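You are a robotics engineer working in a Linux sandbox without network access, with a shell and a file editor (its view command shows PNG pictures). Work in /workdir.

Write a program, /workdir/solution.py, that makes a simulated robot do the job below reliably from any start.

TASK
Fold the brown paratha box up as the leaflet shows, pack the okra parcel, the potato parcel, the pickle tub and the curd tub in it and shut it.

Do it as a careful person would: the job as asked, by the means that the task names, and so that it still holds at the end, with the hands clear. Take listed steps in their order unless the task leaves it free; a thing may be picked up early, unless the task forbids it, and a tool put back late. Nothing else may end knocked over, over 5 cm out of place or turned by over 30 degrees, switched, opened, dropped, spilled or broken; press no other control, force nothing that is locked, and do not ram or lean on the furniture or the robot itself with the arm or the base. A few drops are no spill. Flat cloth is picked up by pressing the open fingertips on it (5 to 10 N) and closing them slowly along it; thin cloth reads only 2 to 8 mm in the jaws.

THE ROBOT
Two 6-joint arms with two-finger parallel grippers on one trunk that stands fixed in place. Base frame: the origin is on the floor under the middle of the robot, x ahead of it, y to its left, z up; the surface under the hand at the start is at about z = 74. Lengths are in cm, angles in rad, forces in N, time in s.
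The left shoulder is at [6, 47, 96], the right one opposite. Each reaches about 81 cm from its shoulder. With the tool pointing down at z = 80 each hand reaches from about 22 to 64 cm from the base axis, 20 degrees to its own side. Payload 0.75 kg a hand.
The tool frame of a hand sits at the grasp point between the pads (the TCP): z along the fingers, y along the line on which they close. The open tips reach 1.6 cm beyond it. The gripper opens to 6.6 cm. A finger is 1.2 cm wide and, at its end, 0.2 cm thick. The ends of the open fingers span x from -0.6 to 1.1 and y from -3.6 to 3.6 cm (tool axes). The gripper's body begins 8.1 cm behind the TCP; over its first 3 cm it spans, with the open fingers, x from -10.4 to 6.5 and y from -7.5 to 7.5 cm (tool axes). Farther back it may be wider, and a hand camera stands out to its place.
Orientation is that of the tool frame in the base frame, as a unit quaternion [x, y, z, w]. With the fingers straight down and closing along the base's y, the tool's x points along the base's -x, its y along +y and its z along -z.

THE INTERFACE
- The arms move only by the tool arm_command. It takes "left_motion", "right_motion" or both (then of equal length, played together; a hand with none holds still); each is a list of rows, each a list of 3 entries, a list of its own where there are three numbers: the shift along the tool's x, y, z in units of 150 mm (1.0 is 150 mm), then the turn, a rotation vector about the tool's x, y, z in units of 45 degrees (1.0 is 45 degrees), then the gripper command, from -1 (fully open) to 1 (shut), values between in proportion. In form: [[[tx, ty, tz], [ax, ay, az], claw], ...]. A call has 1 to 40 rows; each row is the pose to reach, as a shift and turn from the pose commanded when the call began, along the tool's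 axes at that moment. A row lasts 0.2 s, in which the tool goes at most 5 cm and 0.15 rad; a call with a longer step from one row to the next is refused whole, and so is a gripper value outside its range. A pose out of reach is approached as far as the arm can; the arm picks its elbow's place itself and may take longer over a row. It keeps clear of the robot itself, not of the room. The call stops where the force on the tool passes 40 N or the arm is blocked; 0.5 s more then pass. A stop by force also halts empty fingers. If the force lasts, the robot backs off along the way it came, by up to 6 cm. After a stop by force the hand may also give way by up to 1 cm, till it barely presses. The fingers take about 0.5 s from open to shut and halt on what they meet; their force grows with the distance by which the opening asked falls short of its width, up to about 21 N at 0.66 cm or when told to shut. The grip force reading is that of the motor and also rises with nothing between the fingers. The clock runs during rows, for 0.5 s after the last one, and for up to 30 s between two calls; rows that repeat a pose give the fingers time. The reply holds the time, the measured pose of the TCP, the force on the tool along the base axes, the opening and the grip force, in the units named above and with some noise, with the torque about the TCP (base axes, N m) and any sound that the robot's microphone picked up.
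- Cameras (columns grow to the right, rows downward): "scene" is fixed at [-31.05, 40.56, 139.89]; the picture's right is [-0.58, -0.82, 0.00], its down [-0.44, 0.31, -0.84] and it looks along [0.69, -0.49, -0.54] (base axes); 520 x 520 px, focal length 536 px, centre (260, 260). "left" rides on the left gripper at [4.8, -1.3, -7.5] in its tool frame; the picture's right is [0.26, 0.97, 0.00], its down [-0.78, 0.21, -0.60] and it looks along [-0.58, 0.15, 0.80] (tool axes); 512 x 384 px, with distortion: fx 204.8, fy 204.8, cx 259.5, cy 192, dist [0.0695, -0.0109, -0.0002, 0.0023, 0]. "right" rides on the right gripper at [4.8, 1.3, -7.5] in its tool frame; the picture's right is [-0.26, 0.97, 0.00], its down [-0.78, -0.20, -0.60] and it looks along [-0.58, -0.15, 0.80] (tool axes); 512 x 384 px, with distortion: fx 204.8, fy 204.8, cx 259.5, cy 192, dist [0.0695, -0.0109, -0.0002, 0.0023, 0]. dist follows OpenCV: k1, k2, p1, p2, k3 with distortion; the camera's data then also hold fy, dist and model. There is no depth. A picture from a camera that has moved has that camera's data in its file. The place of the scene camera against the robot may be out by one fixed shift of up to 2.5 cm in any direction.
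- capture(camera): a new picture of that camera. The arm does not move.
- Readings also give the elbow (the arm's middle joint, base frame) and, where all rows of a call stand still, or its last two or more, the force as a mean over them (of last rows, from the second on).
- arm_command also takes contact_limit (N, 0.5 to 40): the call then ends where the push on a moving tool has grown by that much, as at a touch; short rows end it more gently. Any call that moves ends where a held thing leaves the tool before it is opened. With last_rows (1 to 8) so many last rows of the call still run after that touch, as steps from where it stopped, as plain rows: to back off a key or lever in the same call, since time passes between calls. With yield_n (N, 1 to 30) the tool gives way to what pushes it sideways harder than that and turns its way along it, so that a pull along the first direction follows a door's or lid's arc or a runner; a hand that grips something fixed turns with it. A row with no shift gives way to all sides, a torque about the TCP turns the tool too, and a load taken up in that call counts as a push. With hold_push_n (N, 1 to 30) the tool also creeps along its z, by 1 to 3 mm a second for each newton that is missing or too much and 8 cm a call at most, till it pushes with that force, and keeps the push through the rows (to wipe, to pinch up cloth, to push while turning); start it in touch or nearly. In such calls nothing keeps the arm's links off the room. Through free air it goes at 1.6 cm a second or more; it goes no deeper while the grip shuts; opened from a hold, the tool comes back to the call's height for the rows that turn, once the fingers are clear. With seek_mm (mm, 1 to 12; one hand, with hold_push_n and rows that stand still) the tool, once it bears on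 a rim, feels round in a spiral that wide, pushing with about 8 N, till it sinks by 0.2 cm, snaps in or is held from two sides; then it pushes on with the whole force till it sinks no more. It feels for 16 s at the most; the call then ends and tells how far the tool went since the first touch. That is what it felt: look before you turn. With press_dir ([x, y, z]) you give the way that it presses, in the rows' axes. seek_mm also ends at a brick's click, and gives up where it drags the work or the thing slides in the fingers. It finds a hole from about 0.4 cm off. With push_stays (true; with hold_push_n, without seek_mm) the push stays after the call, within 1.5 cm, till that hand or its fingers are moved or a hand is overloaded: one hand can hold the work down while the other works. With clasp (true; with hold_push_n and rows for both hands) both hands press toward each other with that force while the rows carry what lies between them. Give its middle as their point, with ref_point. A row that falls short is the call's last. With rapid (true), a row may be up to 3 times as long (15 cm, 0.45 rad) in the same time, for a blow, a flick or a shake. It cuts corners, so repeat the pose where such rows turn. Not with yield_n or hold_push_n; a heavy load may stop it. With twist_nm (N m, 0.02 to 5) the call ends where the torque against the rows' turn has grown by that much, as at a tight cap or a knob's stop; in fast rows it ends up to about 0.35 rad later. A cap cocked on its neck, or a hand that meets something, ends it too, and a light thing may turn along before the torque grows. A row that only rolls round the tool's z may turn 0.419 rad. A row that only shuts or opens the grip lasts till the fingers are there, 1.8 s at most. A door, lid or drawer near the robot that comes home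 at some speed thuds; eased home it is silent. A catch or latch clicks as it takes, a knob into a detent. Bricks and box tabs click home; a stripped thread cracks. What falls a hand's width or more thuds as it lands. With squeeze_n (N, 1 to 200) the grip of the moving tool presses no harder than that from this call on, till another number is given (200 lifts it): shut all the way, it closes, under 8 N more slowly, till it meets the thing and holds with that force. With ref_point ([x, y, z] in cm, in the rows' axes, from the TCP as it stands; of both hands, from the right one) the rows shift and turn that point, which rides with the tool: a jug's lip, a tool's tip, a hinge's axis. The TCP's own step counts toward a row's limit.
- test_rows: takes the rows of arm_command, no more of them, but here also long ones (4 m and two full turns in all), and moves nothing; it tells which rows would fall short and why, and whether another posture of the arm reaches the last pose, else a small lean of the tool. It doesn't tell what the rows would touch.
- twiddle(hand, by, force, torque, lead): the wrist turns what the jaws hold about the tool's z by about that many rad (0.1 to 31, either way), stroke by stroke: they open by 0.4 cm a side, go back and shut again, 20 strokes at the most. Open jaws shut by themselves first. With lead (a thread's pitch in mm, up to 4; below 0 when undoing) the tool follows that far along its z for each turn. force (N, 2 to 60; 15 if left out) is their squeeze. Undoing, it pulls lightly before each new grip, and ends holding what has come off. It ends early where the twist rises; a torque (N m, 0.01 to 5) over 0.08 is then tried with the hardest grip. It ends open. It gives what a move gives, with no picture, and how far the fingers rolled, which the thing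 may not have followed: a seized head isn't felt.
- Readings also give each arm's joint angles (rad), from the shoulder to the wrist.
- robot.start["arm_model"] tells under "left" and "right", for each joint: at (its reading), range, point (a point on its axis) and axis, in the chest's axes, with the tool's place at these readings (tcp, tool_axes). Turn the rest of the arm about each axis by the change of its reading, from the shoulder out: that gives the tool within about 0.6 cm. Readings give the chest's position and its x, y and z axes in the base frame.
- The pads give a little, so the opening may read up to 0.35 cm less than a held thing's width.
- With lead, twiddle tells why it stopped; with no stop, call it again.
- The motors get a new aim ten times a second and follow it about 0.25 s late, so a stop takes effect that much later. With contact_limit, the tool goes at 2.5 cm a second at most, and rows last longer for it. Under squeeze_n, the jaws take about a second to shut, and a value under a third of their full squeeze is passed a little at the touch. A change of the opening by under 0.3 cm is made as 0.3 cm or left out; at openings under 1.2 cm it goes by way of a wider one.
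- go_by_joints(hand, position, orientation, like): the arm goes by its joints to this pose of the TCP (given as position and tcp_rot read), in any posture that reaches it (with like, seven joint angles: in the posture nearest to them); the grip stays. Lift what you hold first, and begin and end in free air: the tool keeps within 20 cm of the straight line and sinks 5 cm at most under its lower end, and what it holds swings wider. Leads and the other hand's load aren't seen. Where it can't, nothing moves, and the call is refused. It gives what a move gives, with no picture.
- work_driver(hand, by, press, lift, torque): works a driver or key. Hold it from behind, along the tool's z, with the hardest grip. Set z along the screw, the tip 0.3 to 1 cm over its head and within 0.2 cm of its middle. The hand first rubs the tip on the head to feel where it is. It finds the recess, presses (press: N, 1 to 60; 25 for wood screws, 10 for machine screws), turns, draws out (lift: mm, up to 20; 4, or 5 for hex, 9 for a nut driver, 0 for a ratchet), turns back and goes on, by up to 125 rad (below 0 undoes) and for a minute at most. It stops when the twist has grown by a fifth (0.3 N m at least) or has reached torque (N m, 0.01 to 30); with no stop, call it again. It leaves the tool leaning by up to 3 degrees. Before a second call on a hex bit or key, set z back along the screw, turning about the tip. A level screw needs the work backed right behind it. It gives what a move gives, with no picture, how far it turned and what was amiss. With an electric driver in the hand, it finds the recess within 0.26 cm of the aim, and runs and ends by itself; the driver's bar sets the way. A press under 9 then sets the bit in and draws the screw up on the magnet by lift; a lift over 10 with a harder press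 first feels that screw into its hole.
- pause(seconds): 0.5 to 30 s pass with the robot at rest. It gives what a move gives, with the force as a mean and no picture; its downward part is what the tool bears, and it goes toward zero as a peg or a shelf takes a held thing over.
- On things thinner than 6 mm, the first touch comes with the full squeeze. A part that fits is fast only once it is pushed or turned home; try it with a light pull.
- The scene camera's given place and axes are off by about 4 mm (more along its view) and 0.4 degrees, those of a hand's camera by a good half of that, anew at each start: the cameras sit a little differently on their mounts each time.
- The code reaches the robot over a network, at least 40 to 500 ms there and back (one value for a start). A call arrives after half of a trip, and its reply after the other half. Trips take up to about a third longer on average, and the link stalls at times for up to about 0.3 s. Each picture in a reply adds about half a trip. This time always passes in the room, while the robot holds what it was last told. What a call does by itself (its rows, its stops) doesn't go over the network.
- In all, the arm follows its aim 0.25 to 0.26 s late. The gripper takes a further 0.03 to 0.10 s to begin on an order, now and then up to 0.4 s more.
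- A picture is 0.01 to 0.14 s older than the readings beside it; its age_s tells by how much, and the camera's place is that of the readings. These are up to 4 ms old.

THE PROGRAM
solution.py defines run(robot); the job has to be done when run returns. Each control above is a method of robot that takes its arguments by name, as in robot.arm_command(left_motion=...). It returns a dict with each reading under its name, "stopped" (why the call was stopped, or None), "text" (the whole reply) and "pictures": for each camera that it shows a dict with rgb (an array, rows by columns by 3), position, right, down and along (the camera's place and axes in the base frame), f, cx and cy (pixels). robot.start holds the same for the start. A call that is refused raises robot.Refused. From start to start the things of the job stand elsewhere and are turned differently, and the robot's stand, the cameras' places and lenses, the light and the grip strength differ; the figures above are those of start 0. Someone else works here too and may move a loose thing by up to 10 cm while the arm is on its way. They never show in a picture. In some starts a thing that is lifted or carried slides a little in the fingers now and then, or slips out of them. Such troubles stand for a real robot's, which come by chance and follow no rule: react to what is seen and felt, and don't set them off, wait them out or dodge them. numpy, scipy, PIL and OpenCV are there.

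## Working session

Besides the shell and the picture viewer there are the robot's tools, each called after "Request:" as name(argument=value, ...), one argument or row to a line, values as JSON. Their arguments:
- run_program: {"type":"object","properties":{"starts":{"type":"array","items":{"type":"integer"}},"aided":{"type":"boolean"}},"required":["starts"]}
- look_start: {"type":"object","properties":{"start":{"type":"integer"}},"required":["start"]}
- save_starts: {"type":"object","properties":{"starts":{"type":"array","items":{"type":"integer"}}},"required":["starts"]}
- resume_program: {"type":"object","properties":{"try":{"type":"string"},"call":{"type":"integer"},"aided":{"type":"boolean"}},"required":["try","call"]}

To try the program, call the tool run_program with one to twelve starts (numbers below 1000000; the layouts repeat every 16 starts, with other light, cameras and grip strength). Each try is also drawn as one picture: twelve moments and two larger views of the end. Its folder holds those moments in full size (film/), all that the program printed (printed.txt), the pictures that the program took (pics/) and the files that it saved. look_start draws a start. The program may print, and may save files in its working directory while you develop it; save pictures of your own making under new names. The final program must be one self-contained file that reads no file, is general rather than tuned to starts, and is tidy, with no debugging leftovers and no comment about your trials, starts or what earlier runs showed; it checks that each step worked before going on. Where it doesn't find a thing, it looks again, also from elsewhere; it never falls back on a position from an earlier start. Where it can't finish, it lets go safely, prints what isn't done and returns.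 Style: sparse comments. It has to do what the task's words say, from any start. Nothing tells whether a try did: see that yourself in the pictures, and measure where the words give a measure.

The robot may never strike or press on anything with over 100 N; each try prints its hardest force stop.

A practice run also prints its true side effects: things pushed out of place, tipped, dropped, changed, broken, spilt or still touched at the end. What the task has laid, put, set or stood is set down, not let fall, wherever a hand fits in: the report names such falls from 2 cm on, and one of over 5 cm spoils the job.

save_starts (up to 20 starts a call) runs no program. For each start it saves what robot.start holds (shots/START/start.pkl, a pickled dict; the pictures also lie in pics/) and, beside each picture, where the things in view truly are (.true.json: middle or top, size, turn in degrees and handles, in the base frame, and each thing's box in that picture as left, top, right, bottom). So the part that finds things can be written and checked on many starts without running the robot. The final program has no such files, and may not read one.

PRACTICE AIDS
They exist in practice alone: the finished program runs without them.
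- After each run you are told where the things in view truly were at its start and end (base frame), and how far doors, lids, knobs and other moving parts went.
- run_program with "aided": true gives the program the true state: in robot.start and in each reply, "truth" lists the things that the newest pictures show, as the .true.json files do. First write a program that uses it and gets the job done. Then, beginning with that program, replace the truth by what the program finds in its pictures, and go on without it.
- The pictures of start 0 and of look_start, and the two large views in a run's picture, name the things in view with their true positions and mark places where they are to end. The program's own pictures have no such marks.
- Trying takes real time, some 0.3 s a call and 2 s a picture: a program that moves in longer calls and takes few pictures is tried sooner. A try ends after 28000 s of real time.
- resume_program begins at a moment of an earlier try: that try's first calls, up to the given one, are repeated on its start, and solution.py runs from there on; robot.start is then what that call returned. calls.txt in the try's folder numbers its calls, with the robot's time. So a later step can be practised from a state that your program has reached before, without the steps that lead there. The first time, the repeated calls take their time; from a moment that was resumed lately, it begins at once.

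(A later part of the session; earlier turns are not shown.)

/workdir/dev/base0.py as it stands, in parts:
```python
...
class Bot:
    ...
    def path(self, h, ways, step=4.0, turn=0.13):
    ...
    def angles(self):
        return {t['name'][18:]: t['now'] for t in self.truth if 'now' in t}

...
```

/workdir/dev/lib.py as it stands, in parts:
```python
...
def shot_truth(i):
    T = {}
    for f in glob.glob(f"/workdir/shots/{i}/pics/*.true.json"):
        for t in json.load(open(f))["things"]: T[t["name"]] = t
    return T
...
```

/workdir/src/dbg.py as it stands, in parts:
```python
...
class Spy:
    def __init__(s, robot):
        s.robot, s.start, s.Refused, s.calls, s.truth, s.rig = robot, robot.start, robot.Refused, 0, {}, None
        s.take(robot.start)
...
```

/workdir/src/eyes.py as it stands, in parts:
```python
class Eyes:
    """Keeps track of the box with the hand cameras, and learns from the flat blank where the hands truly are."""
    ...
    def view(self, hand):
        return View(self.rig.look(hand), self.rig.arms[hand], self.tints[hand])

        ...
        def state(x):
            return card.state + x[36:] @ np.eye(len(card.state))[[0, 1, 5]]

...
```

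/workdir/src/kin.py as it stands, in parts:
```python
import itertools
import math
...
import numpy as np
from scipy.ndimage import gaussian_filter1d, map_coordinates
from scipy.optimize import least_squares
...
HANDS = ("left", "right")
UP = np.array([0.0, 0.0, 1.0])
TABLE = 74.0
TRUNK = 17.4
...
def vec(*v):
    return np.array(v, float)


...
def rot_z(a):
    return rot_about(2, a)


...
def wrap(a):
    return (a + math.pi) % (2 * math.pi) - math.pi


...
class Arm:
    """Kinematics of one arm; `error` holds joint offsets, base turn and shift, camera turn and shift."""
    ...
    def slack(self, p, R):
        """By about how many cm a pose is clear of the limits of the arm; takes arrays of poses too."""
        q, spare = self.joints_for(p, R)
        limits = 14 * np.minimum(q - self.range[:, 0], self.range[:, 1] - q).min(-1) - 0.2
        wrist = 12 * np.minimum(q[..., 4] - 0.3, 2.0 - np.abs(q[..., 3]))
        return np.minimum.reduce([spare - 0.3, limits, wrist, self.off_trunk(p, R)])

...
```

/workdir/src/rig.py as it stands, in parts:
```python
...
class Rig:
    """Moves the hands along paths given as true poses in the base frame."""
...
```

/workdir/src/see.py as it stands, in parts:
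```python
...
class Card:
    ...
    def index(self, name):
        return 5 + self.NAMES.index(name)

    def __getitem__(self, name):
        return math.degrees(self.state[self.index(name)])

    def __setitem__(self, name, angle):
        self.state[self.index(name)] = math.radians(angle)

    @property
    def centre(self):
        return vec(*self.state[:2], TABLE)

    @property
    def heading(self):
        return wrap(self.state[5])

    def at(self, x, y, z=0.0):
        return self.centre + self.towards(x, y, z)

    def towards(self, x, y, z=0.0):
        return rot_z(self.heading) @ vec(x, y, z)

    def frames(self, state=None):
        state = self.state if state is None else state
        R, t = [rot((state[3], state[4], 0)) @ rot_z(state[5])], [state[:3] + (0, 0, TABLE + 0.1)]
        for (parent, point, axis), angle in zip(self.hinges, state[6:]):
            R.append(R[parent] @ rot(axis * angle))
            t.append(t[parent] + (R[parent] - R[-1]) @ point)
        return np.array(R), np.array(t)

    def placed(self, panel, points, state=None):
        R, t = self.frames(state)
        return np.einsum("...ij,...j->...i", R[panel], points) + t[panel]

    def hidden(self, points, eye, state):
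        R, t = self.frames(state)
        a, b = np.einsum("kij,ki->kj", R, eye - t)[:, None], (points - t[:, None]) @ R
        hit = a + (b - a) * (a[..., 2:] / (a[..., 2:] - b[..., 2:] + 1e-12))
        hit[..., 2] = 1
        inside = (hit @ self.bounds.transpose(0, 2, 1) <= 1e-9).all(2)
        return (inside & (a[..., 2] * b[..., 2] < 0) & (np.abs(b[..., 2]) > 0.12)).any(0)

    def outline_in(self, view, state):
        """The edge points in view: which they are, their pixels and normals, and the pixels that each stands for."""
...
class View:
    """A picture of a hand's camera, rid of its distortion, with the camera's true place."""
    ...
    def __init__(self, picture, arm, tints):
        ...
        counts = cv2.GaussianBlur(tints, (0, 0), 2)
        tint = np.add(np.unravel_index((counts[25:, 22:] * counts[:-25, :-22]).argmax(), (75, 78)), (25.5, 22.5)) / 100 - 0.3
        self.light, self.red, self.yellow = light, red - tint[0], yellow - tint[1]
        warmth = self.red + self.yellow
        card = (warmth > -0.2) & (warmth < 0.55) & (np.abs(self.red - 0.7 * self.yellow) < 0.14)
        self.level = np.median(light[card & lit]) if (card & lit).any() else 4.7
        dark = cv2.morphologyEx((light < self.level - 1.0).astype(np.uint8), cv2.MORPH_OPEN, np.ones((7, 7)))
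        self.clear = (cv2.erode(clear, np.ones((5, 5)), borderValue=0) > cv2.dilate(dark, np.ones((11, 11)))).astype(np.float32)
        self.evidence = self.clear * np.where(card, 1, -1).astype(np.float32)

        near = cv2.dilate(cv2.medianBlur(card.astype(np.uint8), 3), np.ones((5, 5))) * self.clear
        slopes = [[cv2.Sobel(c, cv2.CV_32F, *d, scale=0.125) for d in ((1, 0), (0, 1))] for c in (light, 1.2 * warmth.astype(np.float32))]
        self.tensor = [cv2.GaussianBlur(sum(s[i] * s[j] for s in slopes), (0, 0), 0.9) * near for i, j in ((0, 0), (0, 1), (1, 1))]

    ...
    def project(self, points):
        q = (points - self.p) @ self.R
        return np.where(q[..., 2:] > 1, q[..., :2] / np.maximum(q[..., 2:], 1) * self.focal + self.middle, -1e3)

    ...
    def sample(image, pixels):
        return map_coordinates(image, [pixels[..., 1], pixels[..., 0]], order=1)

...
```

```bash
cd /workdir; cat dev/t11.py; cat dev/lib.py; cat dev/lg.sh
```

```text
import os; os.environ["PARTS"] = "kin.py rig.py see.py eyes.py"
from lib import *
import lib
lib.log = lambda *a: None
class Fake:
    def __init__(s, i): s.start = start(i)
    def capture(s, camera): return s.start
def replay(i):
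    fn=f'/tmp/cal{i}.pkl'
    r = Rig(Fake(i)); E = Eyes(r); E.find_blank(); S = []; V=[]
    have=os.path.exists(fn)
    for f in sorted(glob.glob(f"../runs/041_start{i}/p*.pkl")):
        pic = pickle.load(open(f, "rb"))["pic"]; h = pic["camera"]
        v=View(pic, r.arms[h], E.tints[h]); V.append(v)
        if have: continue
        s = E.sighting(v)
        if s and E.adjust(S + [s]): S.append(s)
    if have: r.arms['left'].error, r.arms['right'].error, E.card.state = pickle.load(open(fn,'rb'))
    else: pickle.dump((r.arms['left'].error, r.arms['right'].error, E.card.state),open(fn,'wb'))
    for v in V: v.place()
    return r,E,V
if __name__=='__main__':
  ims=[]
  for i in (1,2,5,12):
    r,E,V=replay(i)
    grid=np.mgrid[100:0:-.5,60:-100:-.5,74:75].transpose(1,2,3,0)[:,:,0]
    yes=np.zeros(grid.shape[:2]);no=yes.copy();cols=[]
    for v in V:
        px=v.project(grid); cl=v.sample(v.clear,px)>.5
        red,yel,li=(v.sample(cv2.GaussianBlur(np.float32(a),(0,0),1),px) for a in (v.red,v.yellow,v.light))
        t=(np.hypot(red+.25,yel+.22)<.075)&(li-v.level<0.0)
        yes+=cl&t;no+=cl&~t
        cols.append(np.where(cl[...,None],np.stack([v.sample(np.float32(v.rgb[...,c]),px) for c in (2,1,0)],-1),np.nan))
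    ims.append(np.nan_to_num(np.nanmedian(cols,0)).astype(np.uint8))
    ims.append(np.stack([np.minimum(yes*60,255),np.minimum(yes*60,255),np.minimum(no*30,255)],-1).astype(np.uint8))
  sheet(ims,4)
"""Loads the dev sources for offline tests."""
import os, sys, pickle, glob, time, json
D = os.path.dirname(os.path.abspath(__file__))
for _f in os.environ.get("PARTS", "kin.py rig.py see.py").split():
    exec(compile(open(f"{D}/{_f}").read(), _f, "exec"))
np.set_printoptions(precision=2, suppress=True, linewidth=200)
def start(i): return pickle.load(open(f"/workdir/shots/{i % 16}/start.pkl", "rb"))
def true_state(card, truth):
    T = {k.replace("brown paratha box ", ""): t for k, t in truth.items()}
    b = T["brown paratha box"]; s = np.zeros(len(card.state))
    s[:2] = b["centre"][:2]; s[5] = wrap(math.radians(b["yaw"] + 180))
    for n in card.NAMES[1:]:
        if n in T: s[card.index(n)] = math.radians(T[n].get("now", 0))
    return s
def shot_truth(i):
    T = {}
    for f in glob.glob(f"/workdir/shots/{i}/pics/*.true.json"):
        for t in json.load(open(f))["things"]: T[t["name"]] = t
    return T
def draw(card, view, state=None, scale=1.5, extra=()):
    im = cv2.resize(view.rgb[:, :, ::-1] * (0.6 + 0.4 * view.clear[..., None]), None, fx=scale, fy=scale, interpolation=cv2.INTER_CUBIC).clip(0, 255).astype(np.uint8)
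    for s, col in [(card.state if state is None else state, (0, 255, 0))] + [(e, (0, 0, 255)) for e in extra]:
        for q in card.outline_in(view, s)[1]: cv2.circle(im, tuple(int(v) for v in np.round((q + .5) * scale - .5)), 1, col, -1)
    return im[::-1, ::-1].copy()
def sheet(ims, cols, out="/workdir/v/m.png"):
    ims = list(ims) + [ims[0] * 0] * (-len(ims) % cols)
    cv2.imwrite(out, np.vstack([np.hstack(ims[i:i + cols]) for i in range(0, len(ims), cols)]))
ERR1 = np.array([-0.03369, 0.01484, -0.00323, 0.11615, 0.01104, -0.08275, 0.0067, -0.0124, -0.00135, 0.23045, -0.63069, -0.01793, -0.00051, 0.0024, 0.00157, -0.02795, -0.09702, 0.36958])
#!/bin/bash
d=$(ls -d /workdir/runs/*/ | tail -${2:-1} | head -1); echo $d
sed -e 's/  */ /g' -e 's/\[ /[/g' -e 's/ \]/]/g' $d/log.txt | grep -E "${1:-.}" | cut -c1-${W:-220}
```

View /workdir/v/layouts.png

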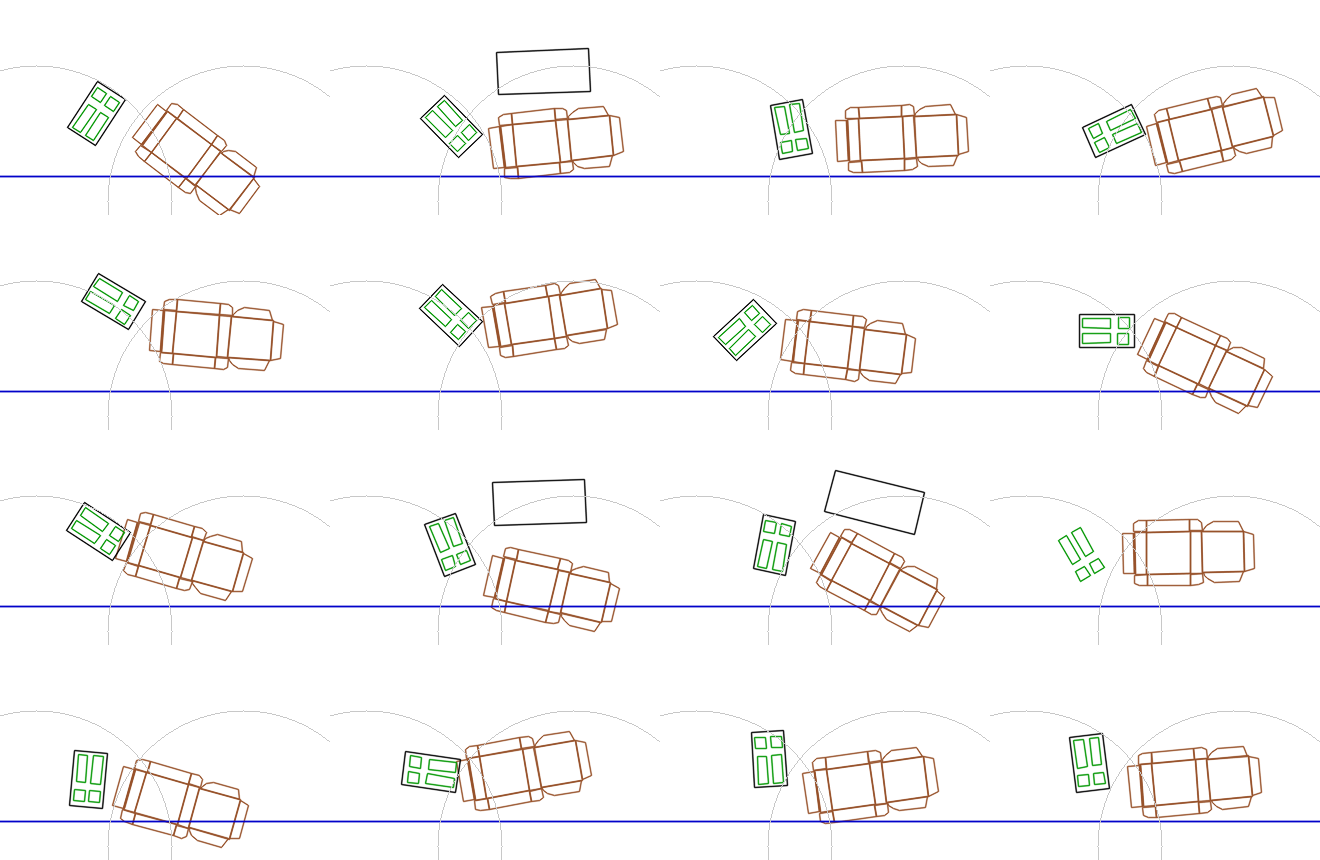

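```bash
cd /workdir/dev; sed -n 60,138p dbg.py; cat > /tmp/l.py <<'EOF'
import sys; sys.path.insert(0,'/workdir/dev')
from lib import *
for i in range(16):
    T=shot_truth(i)
    print(i, *["%s %s %.0f;"%(k.split()[0] if 'leaf' not in k else 'leaf', np.round(t['centre'][:2]).astype(int), (t.get('yaw',0)%360-180) if 'box' in k else t.get('yaw',0)) for k,t in T.items() if 'centre' in t and not k.startswith('brown paratha box ')])
print(T.keys())
print({k:v for k,v in T.items() if 'leaf' in k or 'tray' in k or 'table' in k})
EOF
python3 /tmp/l.py
```

```text
        Refused = robot.Refused
        def __getattr__(s, n): return getattr(robot, n)
    r = DRig(Shim())
    trace = []
    with open("/workdir/runs/%s/trace.pkl" % run, "rb") as f:
        while True:
            try: e = pickle.load(f)
            except EOFError: break
            trace += e if isinstance(e, list) else [e]
    e = min(trace, key=lambda e: np.abs(e["q"] - r.joints(e["hand"])).sum() - 1e-5 * e["call"] + sum(np.linalg.norm(e["aim"][h][0] - r.read_pose(h)[0]) > 4 for h in HANDS))
    r.aim, r.lead, r.load, r.opening, r.calls = e["aim"], e["leads"], e["loads"], e["opening"], e["call"]
    r.sag = e["sags"]
    r.target = e.get("target") or {h: r.arms[h].inverse(*r.aim[h], r.joints(h))[0] - r.lead[h] - r.load[h] - r.sag[h] for h in HANDS}
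    r.truth = dict(e.get("truth", {}), **r.truth)
    for h, err in e.get("errors", {}).items(): r.arms[h].error = err
    r.last = e
    with open("trace.pkl", "ab") as f: pickle.dump(e, f)
    log("resumed at", e["call"])
    return r
def _crease_note(k):
    r = k.rig; c, B = r.box()
    off = (k.point - (c + B @ k.local)) @ k.out
    log("T", r.calls, vec(*k.tip(-1)) + (off, 0), vec(*k.tip(1)) + (off, 0), "lean %.1f" % k.lean(), "gap", r.gap(k.hand), r.reading[k.hand + "_finger_force"], "flap", r.truth.get(k.name, {}).get("now"), r.force(k.hand), "off %.2f" % off, r.truth["brown paratha box"]["yaw"])
Crease.note = _crease_note
def crease(r, name, local, out, side, h="right", look=True):
    if look: r.state(look if isinstance(look, str) else "scene")
    c, B = r.box()
    k = Crease(r, h, c + B @ vec(*local), B @ vec(*out), side); k.name, k.local = name, vec(*local)
    return k
Crease.name = None; Crease.local = None
def _crease_note(k):
    r = k.rig; c, B = r.box()
    off = (k.point - (c + B @ k.local)) @ k.out if k.local is not None else 0
    log("T", r.calls, vec(*k.tip(-1)) + (off, 0), vec(*k.tip(1)) + (off, 0), "L%.0f" % k.lean(), "g", r.gap(k.hand), r.reading[k.hand + "_finger_force"], "flap", r.truth.get(k.name or r.watch, {}).get("now"), r.force(k.hand), "M%.0f" % (100 * np.cross(k.out, UP) @ r.reading[k.hand + "_torque"]), "off %.1f" % off, r.truth["brown paratha box"]["yaw"], r.truth["brown paratha box"]["tilt"] or "")
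Crease.note = _crease_note
DRig.watch = None
def now(r, name):
    return r.truth.get(name, {}).get("now", 0)
def place(r, F, x, y, yaw, name="left side", local=(9.6, 2, 0), out=(1, 0, 0), side=1):
    k = crease(r, name, local, out, side); c, B = r.box()
    turn = wrap(math.radians(yaw) - math.atan2(B[1, 0], B[0, 0]))
    if np.linalg.norm(vec(x, y) - c[:2]) + 15 * abs(turn) > 1:
        F.drag(k, now(r, name), vec(x - c[0], y - c[1], 0), turn, c)
def fold(r, F, name, local, out, side, width, peak, enough, rest=None, look="scene"):
    for i in range(6):
        k = crease(r, name, local, out, side, look=look)
        a = rest() if rest else now(r, name)
        if a > enough or (i > 1 and a < 2): break
        F.stroke(k, width, a, peak)
def ear(r, F, sx, sy, side, **o):
    r.watch = "%s %s ear" % ("left" if sx > 0 else "right", "front" if sy > 0 else "back")
    c, B = r.box()
    F.ear(c + B @ vec(9.6 * sx, 9.7 * sy, 0), B[:, 0] * sx, B[:, 1] * sy, side, **o)
    r.state("right")

def front_note(k):
    r = k.rig; b = r.truth["brown paratha box"]; c, B = r.box()
    off = (k.point - (c + B @ k.local)) @ k.out
    extra = [l for l in r.reading["text"].split("\n") if not l.startswith(_STD)]
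    log("T", r.calls, vec(*k.tip(-1)) + (off, 0), vec(*k.tip(1)) + (off, 0), "L%.0f" % k.lean(), "g", r.gap(k.hand), r.reading[k.hand + "_finger_force"], "a,t,b", [round(now(r, n)) for n in ("front wall", "wall top", "inner wall")], "ears", [round(now(r, n)) for n in ("left front ear", "right front ear", "left side", "right side")], r.force(k.hand).round().astype(int), "off %.1f" % off, b["yaw"], b["tilt"] or "", *extra)


ERR = {1: dict(left=np.array([-0.01595, 0.01427, -0.00761, 0.04969, 0.01903, 0.06177, -0.01107, -0.00775, 0.00025, -0.01746, 0.42455, -0.48307, 0.0021, 0.00672, 0.00332, -0.03846, 0.12027, 0.47023]) + np.r_[np.zeros(9), .26, -.11, np.zeros(7)],
    right=np.array([-0.03742, 0.01467, -0.0074, 0.11556, 0.01385, -0.08573, 0.00563, -0.00559, -0.00058, 0.01749, -0.42454, 0.02918, 0.00071, 0.00093, 0.00082, 0.05197, -0.10594, 0.42401]) + np.r_[np.zeros(9), .26, -.11, np.zeros(7)])}
def true_state(r, card):
    b = r.truth["brown paratha box"]; s = card.state.copy()
    s[:2] = b["centre"][:2]; s[5] = wrap(math.radians(b["yaw"] + 180))
    for n in card.NAMES[1:]:
        if n in r.truth: s[card.index(n)] = math.radians(r.truth[n].get("now", 0))
    return s
def compare(r, card, *tag):
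    s = true_state(r, card); e = card.state - s
    log("SEE", r.calls, *tag, card.state[:2], "%.0f" % math.degrees(card.heading), "err", e[:2], "%.1f" % math.degrees(e[5]),
        " ".join("%s=%.0f/%.0f" % ("".join(w[0] for w in n.split()), card[n], math.degrees(s[card.index(n)])) for n in card.NAMES[1:] if abs(card[n]) > 4 or abs(s[card.index(n)]) > 0.07))
def setup(robot, run, start=1):
    r = resumed(robot, run, start)
    for h in HANDS: r.arms[h].error = ERR[start][h]
    E = Eyes(r); r.state(); E.card.state = true_state(r, E.card)
    return r, E
0 brown [ 30 -19] -37; okra [44 25] -124; potato [40 20] -122; pickle [54 19] -123; curd [50 13] -123; order [46 20] -123;
1 brown [ 32 -30] 6; okra [46  9] 133; potato [41 14] 135; pickle [37  0] 134; curd [32  6] 134; order [40  8] 134; leaf [ 65 -33] -88;
2 brown [ 35 -37] 3; okra [44  1] 99; potato [43  8] 101; pickle [32 -1] 100; curd [31  6] 100; order [39  4] 100;
3 brown [ 36 -30] 14; okra [37  2] 24; potato [43  4] 26; pickle [32 13] 25; curd [38 16] 25; order [38  7] 25;
4 brown [ 44 -26] -5; okra [64 14] 148; potato [58 18] 149; pickle [58  4] 149; curd [51  8] 149; order [58 12] 149;
5 brown [ 50 -27] 9; okra [58 10] 136; potato [53 14] 138; pickle [50  1] 137; curd [44  6] 137; order [52  9] 137;
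6 brown [ 39 -13] -7; okra [45 31] -138; potato [40 26] -136; pickle [53 22] -137; curd [48 17] -137; order [46 25] -137;
7 brown [ 34 -26] -25; okra [49 15] 179; potato [42 15] -179; pickle [49  3] 180; curd [42  3] 180; order [45 10] 180;
8 brown [ 42 -12] -16; okra [57 21] 146; potato [51 25] 148; pickle [51 10] 147; curd [45 14] 147; order [52 19] 147;
9 brown [ 27 -28] -13; okra [51  8] 110; potato [49 14] 112; pickle [40  3] 111; curd [37 10] 111; order [46  9] 111; leaf [ 65 -32] -88;
10 brown [ 33 -28] -28; okra [42 16] -102; potato [40  9] -100; pickle [54 14] -101; curd [52  7] -101; order [46 12] -101; leaf [ 65 -34] -104;
11 brown [ 42 -18] 1; okra [47 22] 119; potato [43 27] 121; pickle [36 15] 120; curd [32 22] 120;
12 brown [ 28 -10] -16; okra [41 20] 84; potato [42 26] 86; pickle [29 21] 85; curd [29 28] 85; order [36 23] 85;
13 brown [ 39 -16] 10; okra [36 14] -9; potato [43 13] -7; pickle [37 26] -8; curd [45 25] -8; order [40 18] -8;
14 brown [ 33 -23] 8; okra [41 17] -87; potato [41 10] -85; pickle [53 18] -86; curd [54 11] -86; order [46 14] -86;
15 brown [ 35 -20] 5; okra [49 16] 96; potato [48 22] 98; pickle [37 14] 97; curd [36 21] 97; order [44 18] 97;
dict_keys(['brown paratha box', 'okra parcel', 'brown paratha box inside', 'potato parcel', 'pickle tub', 'curd tub', 'brown paratha box front wall', 'brown paratha box wall top', 'brown paratha box inner wall', 'order tray', 'brown paratha box right front ear', 'brown paratha box left front ear', 'brown paratha box right side', 'brown paratha box left side', 'brown paratha box back wall', 'brown paratha box right back ear'])
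{'order tray': {'name': 'order tray', 'centre': [44.0, 18.5, 74.6], 'size': [15.0, 25.0, 1.3], 'yaw': 97.0, 'tilt': 0, 'foot_top_z': [74.0, 75.3], 'box': [129, -5, 253, 170]}}
```

```bash
cd /workdir/src; sed -i 's/s.robot, s.start, s.Refused, s.calls, s.truth, s.rig = robot, robot.start, robot.Refused, 0, {}, None/s.robot, s.start, s.Refused, s.calls, s.truth, s.rig, s.unsure = robot, robot.start, robot.Refused, 0, {}, None, ()/' dbg.py
cat > lib.py <<'EOF'
"""Offline harness."""
import os, sys, pickle, glob, time, json
D = os.path.dirname(os.path.abspath(__file__))
for _f in os.environ.get("PARTS", "kin.py rig.py see.py eyes.py room.py items.py works.py job.py").split():
    if os.path.exists(f"{D}/{_f}"): exec(compile(open(f"{D}/{_f}").read(), _f, "exec"))
np.set_printoptions(precision=2, suppress=True, linewidth=200)
def start(i): return pickle.load(open(f"/workdir/shots/{i % 16}/start.pkl", "rb"))
class Fake:
    def __init__(s, i): s.start = start(i)
def load(f):
    d = pickle.load(open(f, "rb"))
    if d["pic"]["rgb"].ndim < 3: d["pic"]["rgb"] = cv2.imdecode(d["pic"]["rgb"], 1)
    return d
def true_state(card, T):
    b = T["brown paratha box"]; s = np.zeros(len(card.state))
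    s[:2] = b["centre"][:2]; s[5] = wrap(math.radians(b["yaw"] + 180))
    for n in card.NAMES[1:]:
        if n in T: s[card.index(n)] = math.radians(T[n].get("now", 0))
    return s
def replay(run, i, last=20):
    fs = sorted(glob.glob(f"/workdir/runs/{run:03d}_start{i}/p*.pkl"))[:last]
    ds = [load(f) for f in fs]
    rig = Rig(Fake(i)); E = Eyes(rig)
    for h in HANDS: rig.arms[h].error = ds[-1]["error"][h]
    E.card.state = ds[-1]["state"]
    V = [View(d["pic"], rig.arms[d["pic"]["camera"]], E.tints[d["pic"]["camera"]]) for d in ds if d["pic"]["camera"] in HANDS]
    return rig, E, V, ds[-1]["truth"]
def view_of(f, i):
    d = load(f); h = d["pic"]["camera"]; arm = Arm(h, start(i)); arm.error = d["error"][h]
    return View(d["pic"], arm, d["tints"].astype(float)), d
def draw(card, view, state=None, scale=1.5, extra=()):
    im = cv2.resize(view.rgb[:, :, ::-1] * (0.6 + 0.4 * view.clear[..., None]), None, fx=scale, fy=scale, interpolation=cv2.INTER_CUBIC).clip(0, 255).astype(np.uint8)
    for s, col in [(card.state if state is None else state, (0, 255, 0))] + [(e, (0, 0, 255)) for e in extra]:
        for q in card.outline_in(view, s)[1]: cv2.circle(im, tuple(int(v) for v in np.round((q + .5) * scale - .5)), 1, col, -1)
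    return im[::-1, ::-1].copy()
def sheet(ims, cols, out="/workdir/v/m.png"):
    ims = list(ims) + [ims[0] * 0] * (-len(ims) % cols)
    cv2.imwrite(out, np.vstack([np.hstack(ims[i:i + cols]) for i in range(0, len(ims), cols)]))
EOF
cat > t1.py <<'EOF'
from lib import *
ims=[]
for i in (0,2,3,4,5,7,8,13):
    r,E,V,T=replay(63,i)
    grid=np.mgrid[100:0:-.5,60:-100:-.5,74:75].transpose(1,2,3,0)[:,:,0]
    yes=np.zeros(grid.shape[:2]);no=yes.copy();cols=[];cd=yes.copy()
    for v in V:
        px=v.project(grid); cl=v.sample(v.clear,px)>.5
        red,yel,li=(v.sample(cv2.GaussianBlur(np.float32(a),(0,0),1),px) for a in (v.red,v.yellow,v.light))
        t=(np.hypot(red+.25,yel+.22)<.075)&(li-v.level<0.0)
        c=v.sample(v.evidence,px)>.5
        yes+=cl&t;no+=cl&~t&~c;cd+=cl&c
        cols.append(np.where(cl[...,None],np.stack([v.sample(np.float32(v.rgb[...,c]),px) for c in (2,1,0)],-1),np.nan))
    ims.append(np.nan_to_num(np.nanmedian(cols,0)).astype(np.uint8))
    ims.append(np.stack([np.minimum(cd*40,255),np.minimum(yes*60,255),np.minimum(no*30,255)],-1).astype(np.uint8))
sheet(ims,4)
EOF
python3 t1.py 2>&1 | tail -3
```

```text
/workdir/src/t1.py:14: RuntimeWarning: All-NaN slice encountered
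  ims.append(np.nan_to_num(np.nanmedian(cols,0)).astype(np.uint8))
```

View /workdir/v/m.png

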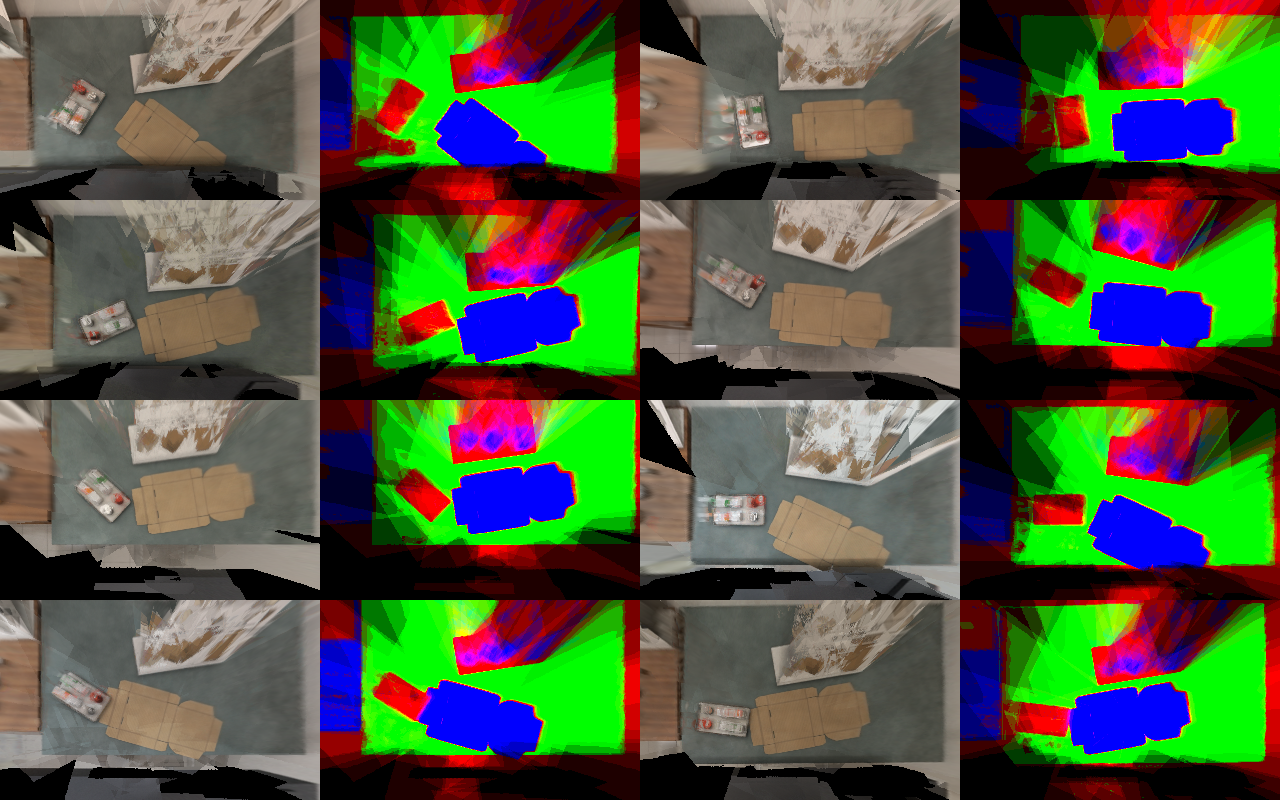

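```bash
cd /workdir/src
sed -i 's/^from scipy.ndimage import gaussian_filter1d, map_coordinates/from scipy.ndimage import distance_transform_edt, map_coordinates/' kin.py
python3 - <<'EOF'
s=open('see.py').read()
s=s.replace("""        self.evidence = self.clear * np.where(card, 1, -1).astype(np.float32)
""","""        self.evidence = self.clear * np.where(card, 1, -1).astype(np.float32)
        off = np.hypot(*(cv2.GaussianBlur(np.float32(c), (0, 0), 1) for c in (self.red + 0.25, self.yellow + 0.22)))
        self.bare = self.clear * (off < np.clip(0.25 * (self.level - light), 0.075, 0.15)) * (light < self.level)
""")
s=s.replace("""    def frames(self, state=None):""","""    @property
    def place(self):
        return vec(*self.state[:2], self.heading)

    def posed(self, place=None, angles=()):
        \"\"\"A copy of the box at another place (x, y, heading) or with other angles.\"\"\"
        other = copy.copy(self)
        other.state = self.state.copy()
        other.state[[0, 1, 5]] = self.place if place is None else place
        for name in angles:
            other[name] = angles[name]
        return other

    def rim(self):
        return self.placed(self.edge_panel[::4], self.edge[::4])

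    def frames(self, state=None):""")
open('see.py','w').write(s)
s=open('kin.py').read()
s=s.replace("import itertools","import copy\nimport itertools")
open('kin.py','w').write(s)
EOF
cat > room.py <<'EOF'


class Room:
    """A map of the table: its near edge, and how far each place is from what stands on it."""

    CELLS = np.mgrid[0:101, -100:61, TABLE:TABLE + 1].transpose(1, 2, 3, 0)[:, :, 0]
    HAND = np.vstack([Arm.BODY, [(0.4, 3.5, 1.6), (0.4, -3.5, 1.6), (0.4, 5, -3), (0.4, -5, -3)]])

    def __init__(self, views, card):
        seen, bare, brown = (sum(view.sample(getattr(view, kind), view.project(self.CELLS)) > 0.5 for view in views)
                             for kind in ("clear", "bare", "evidence"))
        table = bare > 0.15 * seen
        under = card.hidden((self.CELLS - UP).reshape(-1, 3), card.at(0, 0, 1e4), card.state).reshape(seen.shape)
        free = table | ((cv2.dilate(np.uint8(under), np.ones((3, 3))) > 0) & (bare + brown > 0.5 * seen))
        self.edge = np.median(cv2.medianBlur(np.uint8(free), 3)[:, 30:130].argmax(0))
        free[:int(self.edge) + 3] = True
        free = cv2.morphologyEx(cv2.medianBlur(np.uint8(free), 3), cv2.MORPH_CLOSE, np.ones((3, 3))) > 0
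        self.distance = np.where(free, distance_transform_edt(free) - 0.5, 0.5 - distance_transform_edt(~free))

    def clearance(self, points):
        """Takes things to rise from their outline no more steeply than the leaflet's stand."""
        level = map_coordinates(self.distance, [points[..., 0], points[..., 1] + 100], order=1, mode="nearest")
        return (level + 0.73 * (points[..., 2] - TABLE)).min(-1)

    def hand_slack(self, arm, p, R):
        points = p[..., None, :] + self.HAND @ R.swapaxes(-1, -2)
        backed = np.where(points[..., 2] < TABLE + 0.6, points[..., 0] - self.edge - 1, np.inf).min(-1)
        return np.minimum.reduce([arm.slack(p, R), self.clearance(points) - 0.5, backed])

    def box_slack(self, points):
        off_trunk = np.where(points[..., 2] > TABLE + 0.7, points[..., 0] - TRUNK - 1.2, np.inf).min(-1)
        return np.minimum.reduce([self.clearance(points) - 0.5, off_trunk, points[..., 0].mean(-1) - self.edge - 3.5])
EOF
cat > t2.py <<'EOF'
from lib import *
ims=[]
for i in (0,2,3,4,5,7,8,13):
    r,E,V,T=replay(63,i)
    t=time.time(); room=Room(V,E.card); print(i,room.edge,room.box_slack(E.card.rim()),time.time()-t)
    pickle.dump((room.edge,room.distance,E.card.state,{h:a.error for h,a in r.arms.items()}),open(f'/tmp/room{i}.pkl','wb'))
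    im=np.stack([np.clip(room.distance*12,0,255),np.where(room.distance>0,100,0),np.clip(-room.distance*30+100*(room.distance<0),0,255)],-1).astype(np.uint8)
    im[int(room.edge)]=255
    im=cv2.resize(im,None,fx=2,fy=2,interpolation=0)
    for p in E.card.rim(): cv2.circle(im,(int(2*p[1]+201),int(2*p[0]+1)),0,(0,255,255))
    ims.append(im[::-1,::-1])
sheet(ims,4)
EOF
python3 t2.py
```

```text
0 0.0 -3.927000000000004 0.11412405967712402
2 0.0 -0.8764678268880718 0.08278751373291016
3 0.0 1.0124649360013533 0.08144950866699219
4 0.0 -0.902446523103504 0.08514928817749023
5 4.5 2.1353471836787965 0.0887458324432373
7 0.0 -1.5008998783252325 0.08876323699951172
8 0.0 -2.3008786590448818 0.08738327026367188
13 0.0 -1.5186537943634137 0.07932305335998535
```

View /workdir/v/m.png

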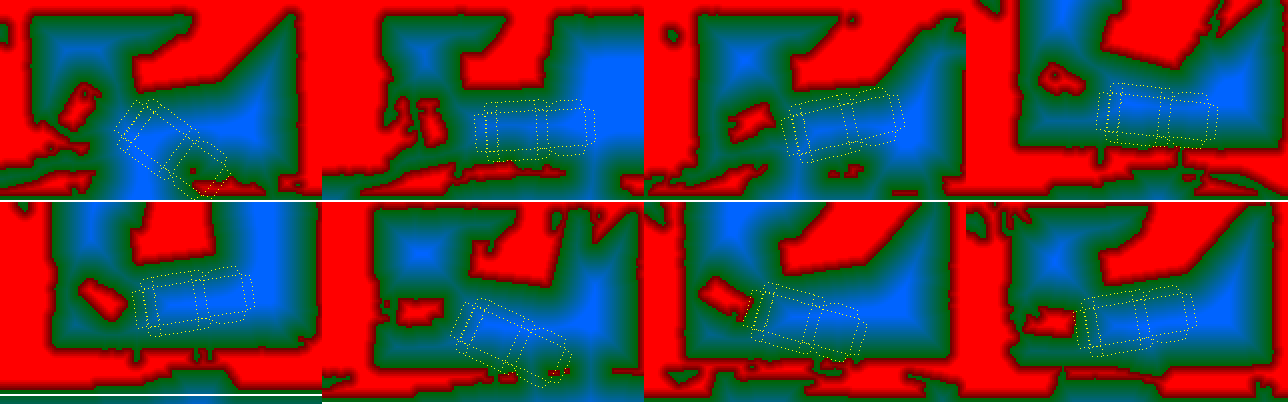

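```bash
cd /workdir/src; cat > t3.py <<'EOF'
from lib import *
ims=[]
for i in (0,2,7,13):
    r,E,V,T=replay(63,i)
    G=Room.CELLS
    tr=T['order tray']; d=(G-vec(*tr['centre']))@rot_z(math.radians(tr['yaw']))
    tray=(np.abs(d[...,0])<7)&(np.abs(d[...,1])<12) if tr['size'][0]<20 else None
    tray2=(np.abs(d[...,0])<12)&(np.abs(d[...,1])<7)
    under=E.card.hidden((G-UP).reshape(-1,3),E.card.at(0,0,1e4),E.card.state).reshape(101,161)
    under=cv2.dilate(np.uint8(under),np.ones((5,5)))>0
    tab=(G[...,0]>24)&(G[...,0]<48)&(G[...,1]>-75)&(G[...,1]<36)&~under&(np.hypot(d[...,0],d[...,1])>17)
    trunk=(G[...,0]<12)&(np.abs(G[...,1])<50)
    for a,b in (('red','yellow'),('light','red')):
      im=np.zeros((300,300,3))
      for c,m in enumerate((trunk,tab,tray2)):
        for v in V:
            px=v.project(G[m]); px=px[v.sample(v.clear,px)>.5]
            f=lambda n: v.sample(cv2.GaussianBlur(np.float32(getattr(v,n)),(0,0),1),px)
            x=(f(a)+.5)*600 if a=='red' else (f(a)-v.level+1.5)*120
            y=(f(b)+.5)*600
            im[...,c]+=np.histogram2d(y,x,300,[(0,300)]*2)[0]
      im=np.clip(np.log1p(cv2.GaussianBlur(im,(0,0),1))*130,0,255).astype(np.uint8)
      if a=='red': cv2.circle(im,(150,168),45,(255,255,255))
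      else: cv2.line(im,(180,0),(180,300),(255,255,255))
      ims.append(im)
sheet(ims,4)
EOF
python3 t3.py
```

```text
(no output)
```

View /workdir/v/m.png

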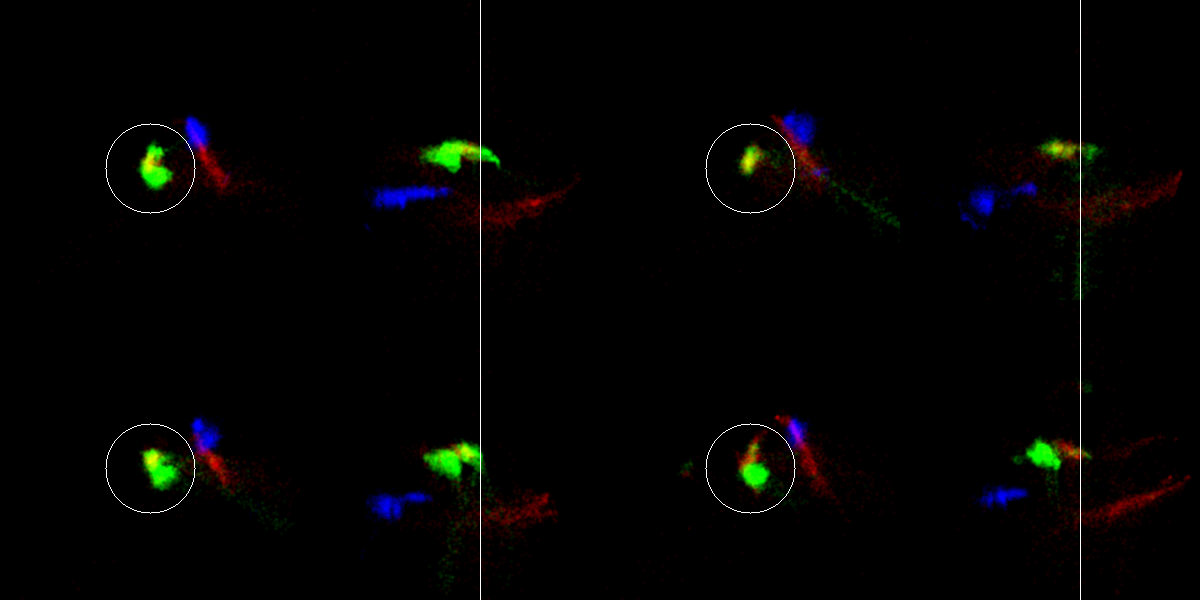

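```bash
cd /workdir/src; sed -i 's/self.bare = self.clear \* (off < np.clip(0.25 \* (self.level - light), 0.075, 0.15)) \* (light < self.level)/self.bare = self.clear * (off < 0.06) * (light < self.level + 0.4)/' see.py; python3 t2.py
```

```text
0 17.0 2.987588474283551 0.08411598205566406
2 18.0 4.6762737099455505 0.07527303695678711
3 18.0 0.8360782364307613 0.07454395294189453
4 28.0 5.825364990628583 0.07675981521606445
5 28.0 1.1605961884109086 0.08170223236083984
7 18.0 3.335887665777812 0.075897216796875
8 23.0 -2.3008786590448818 0.07824993133544922
13 19.0 -1.6307397645839692 0.07257723808288574
```

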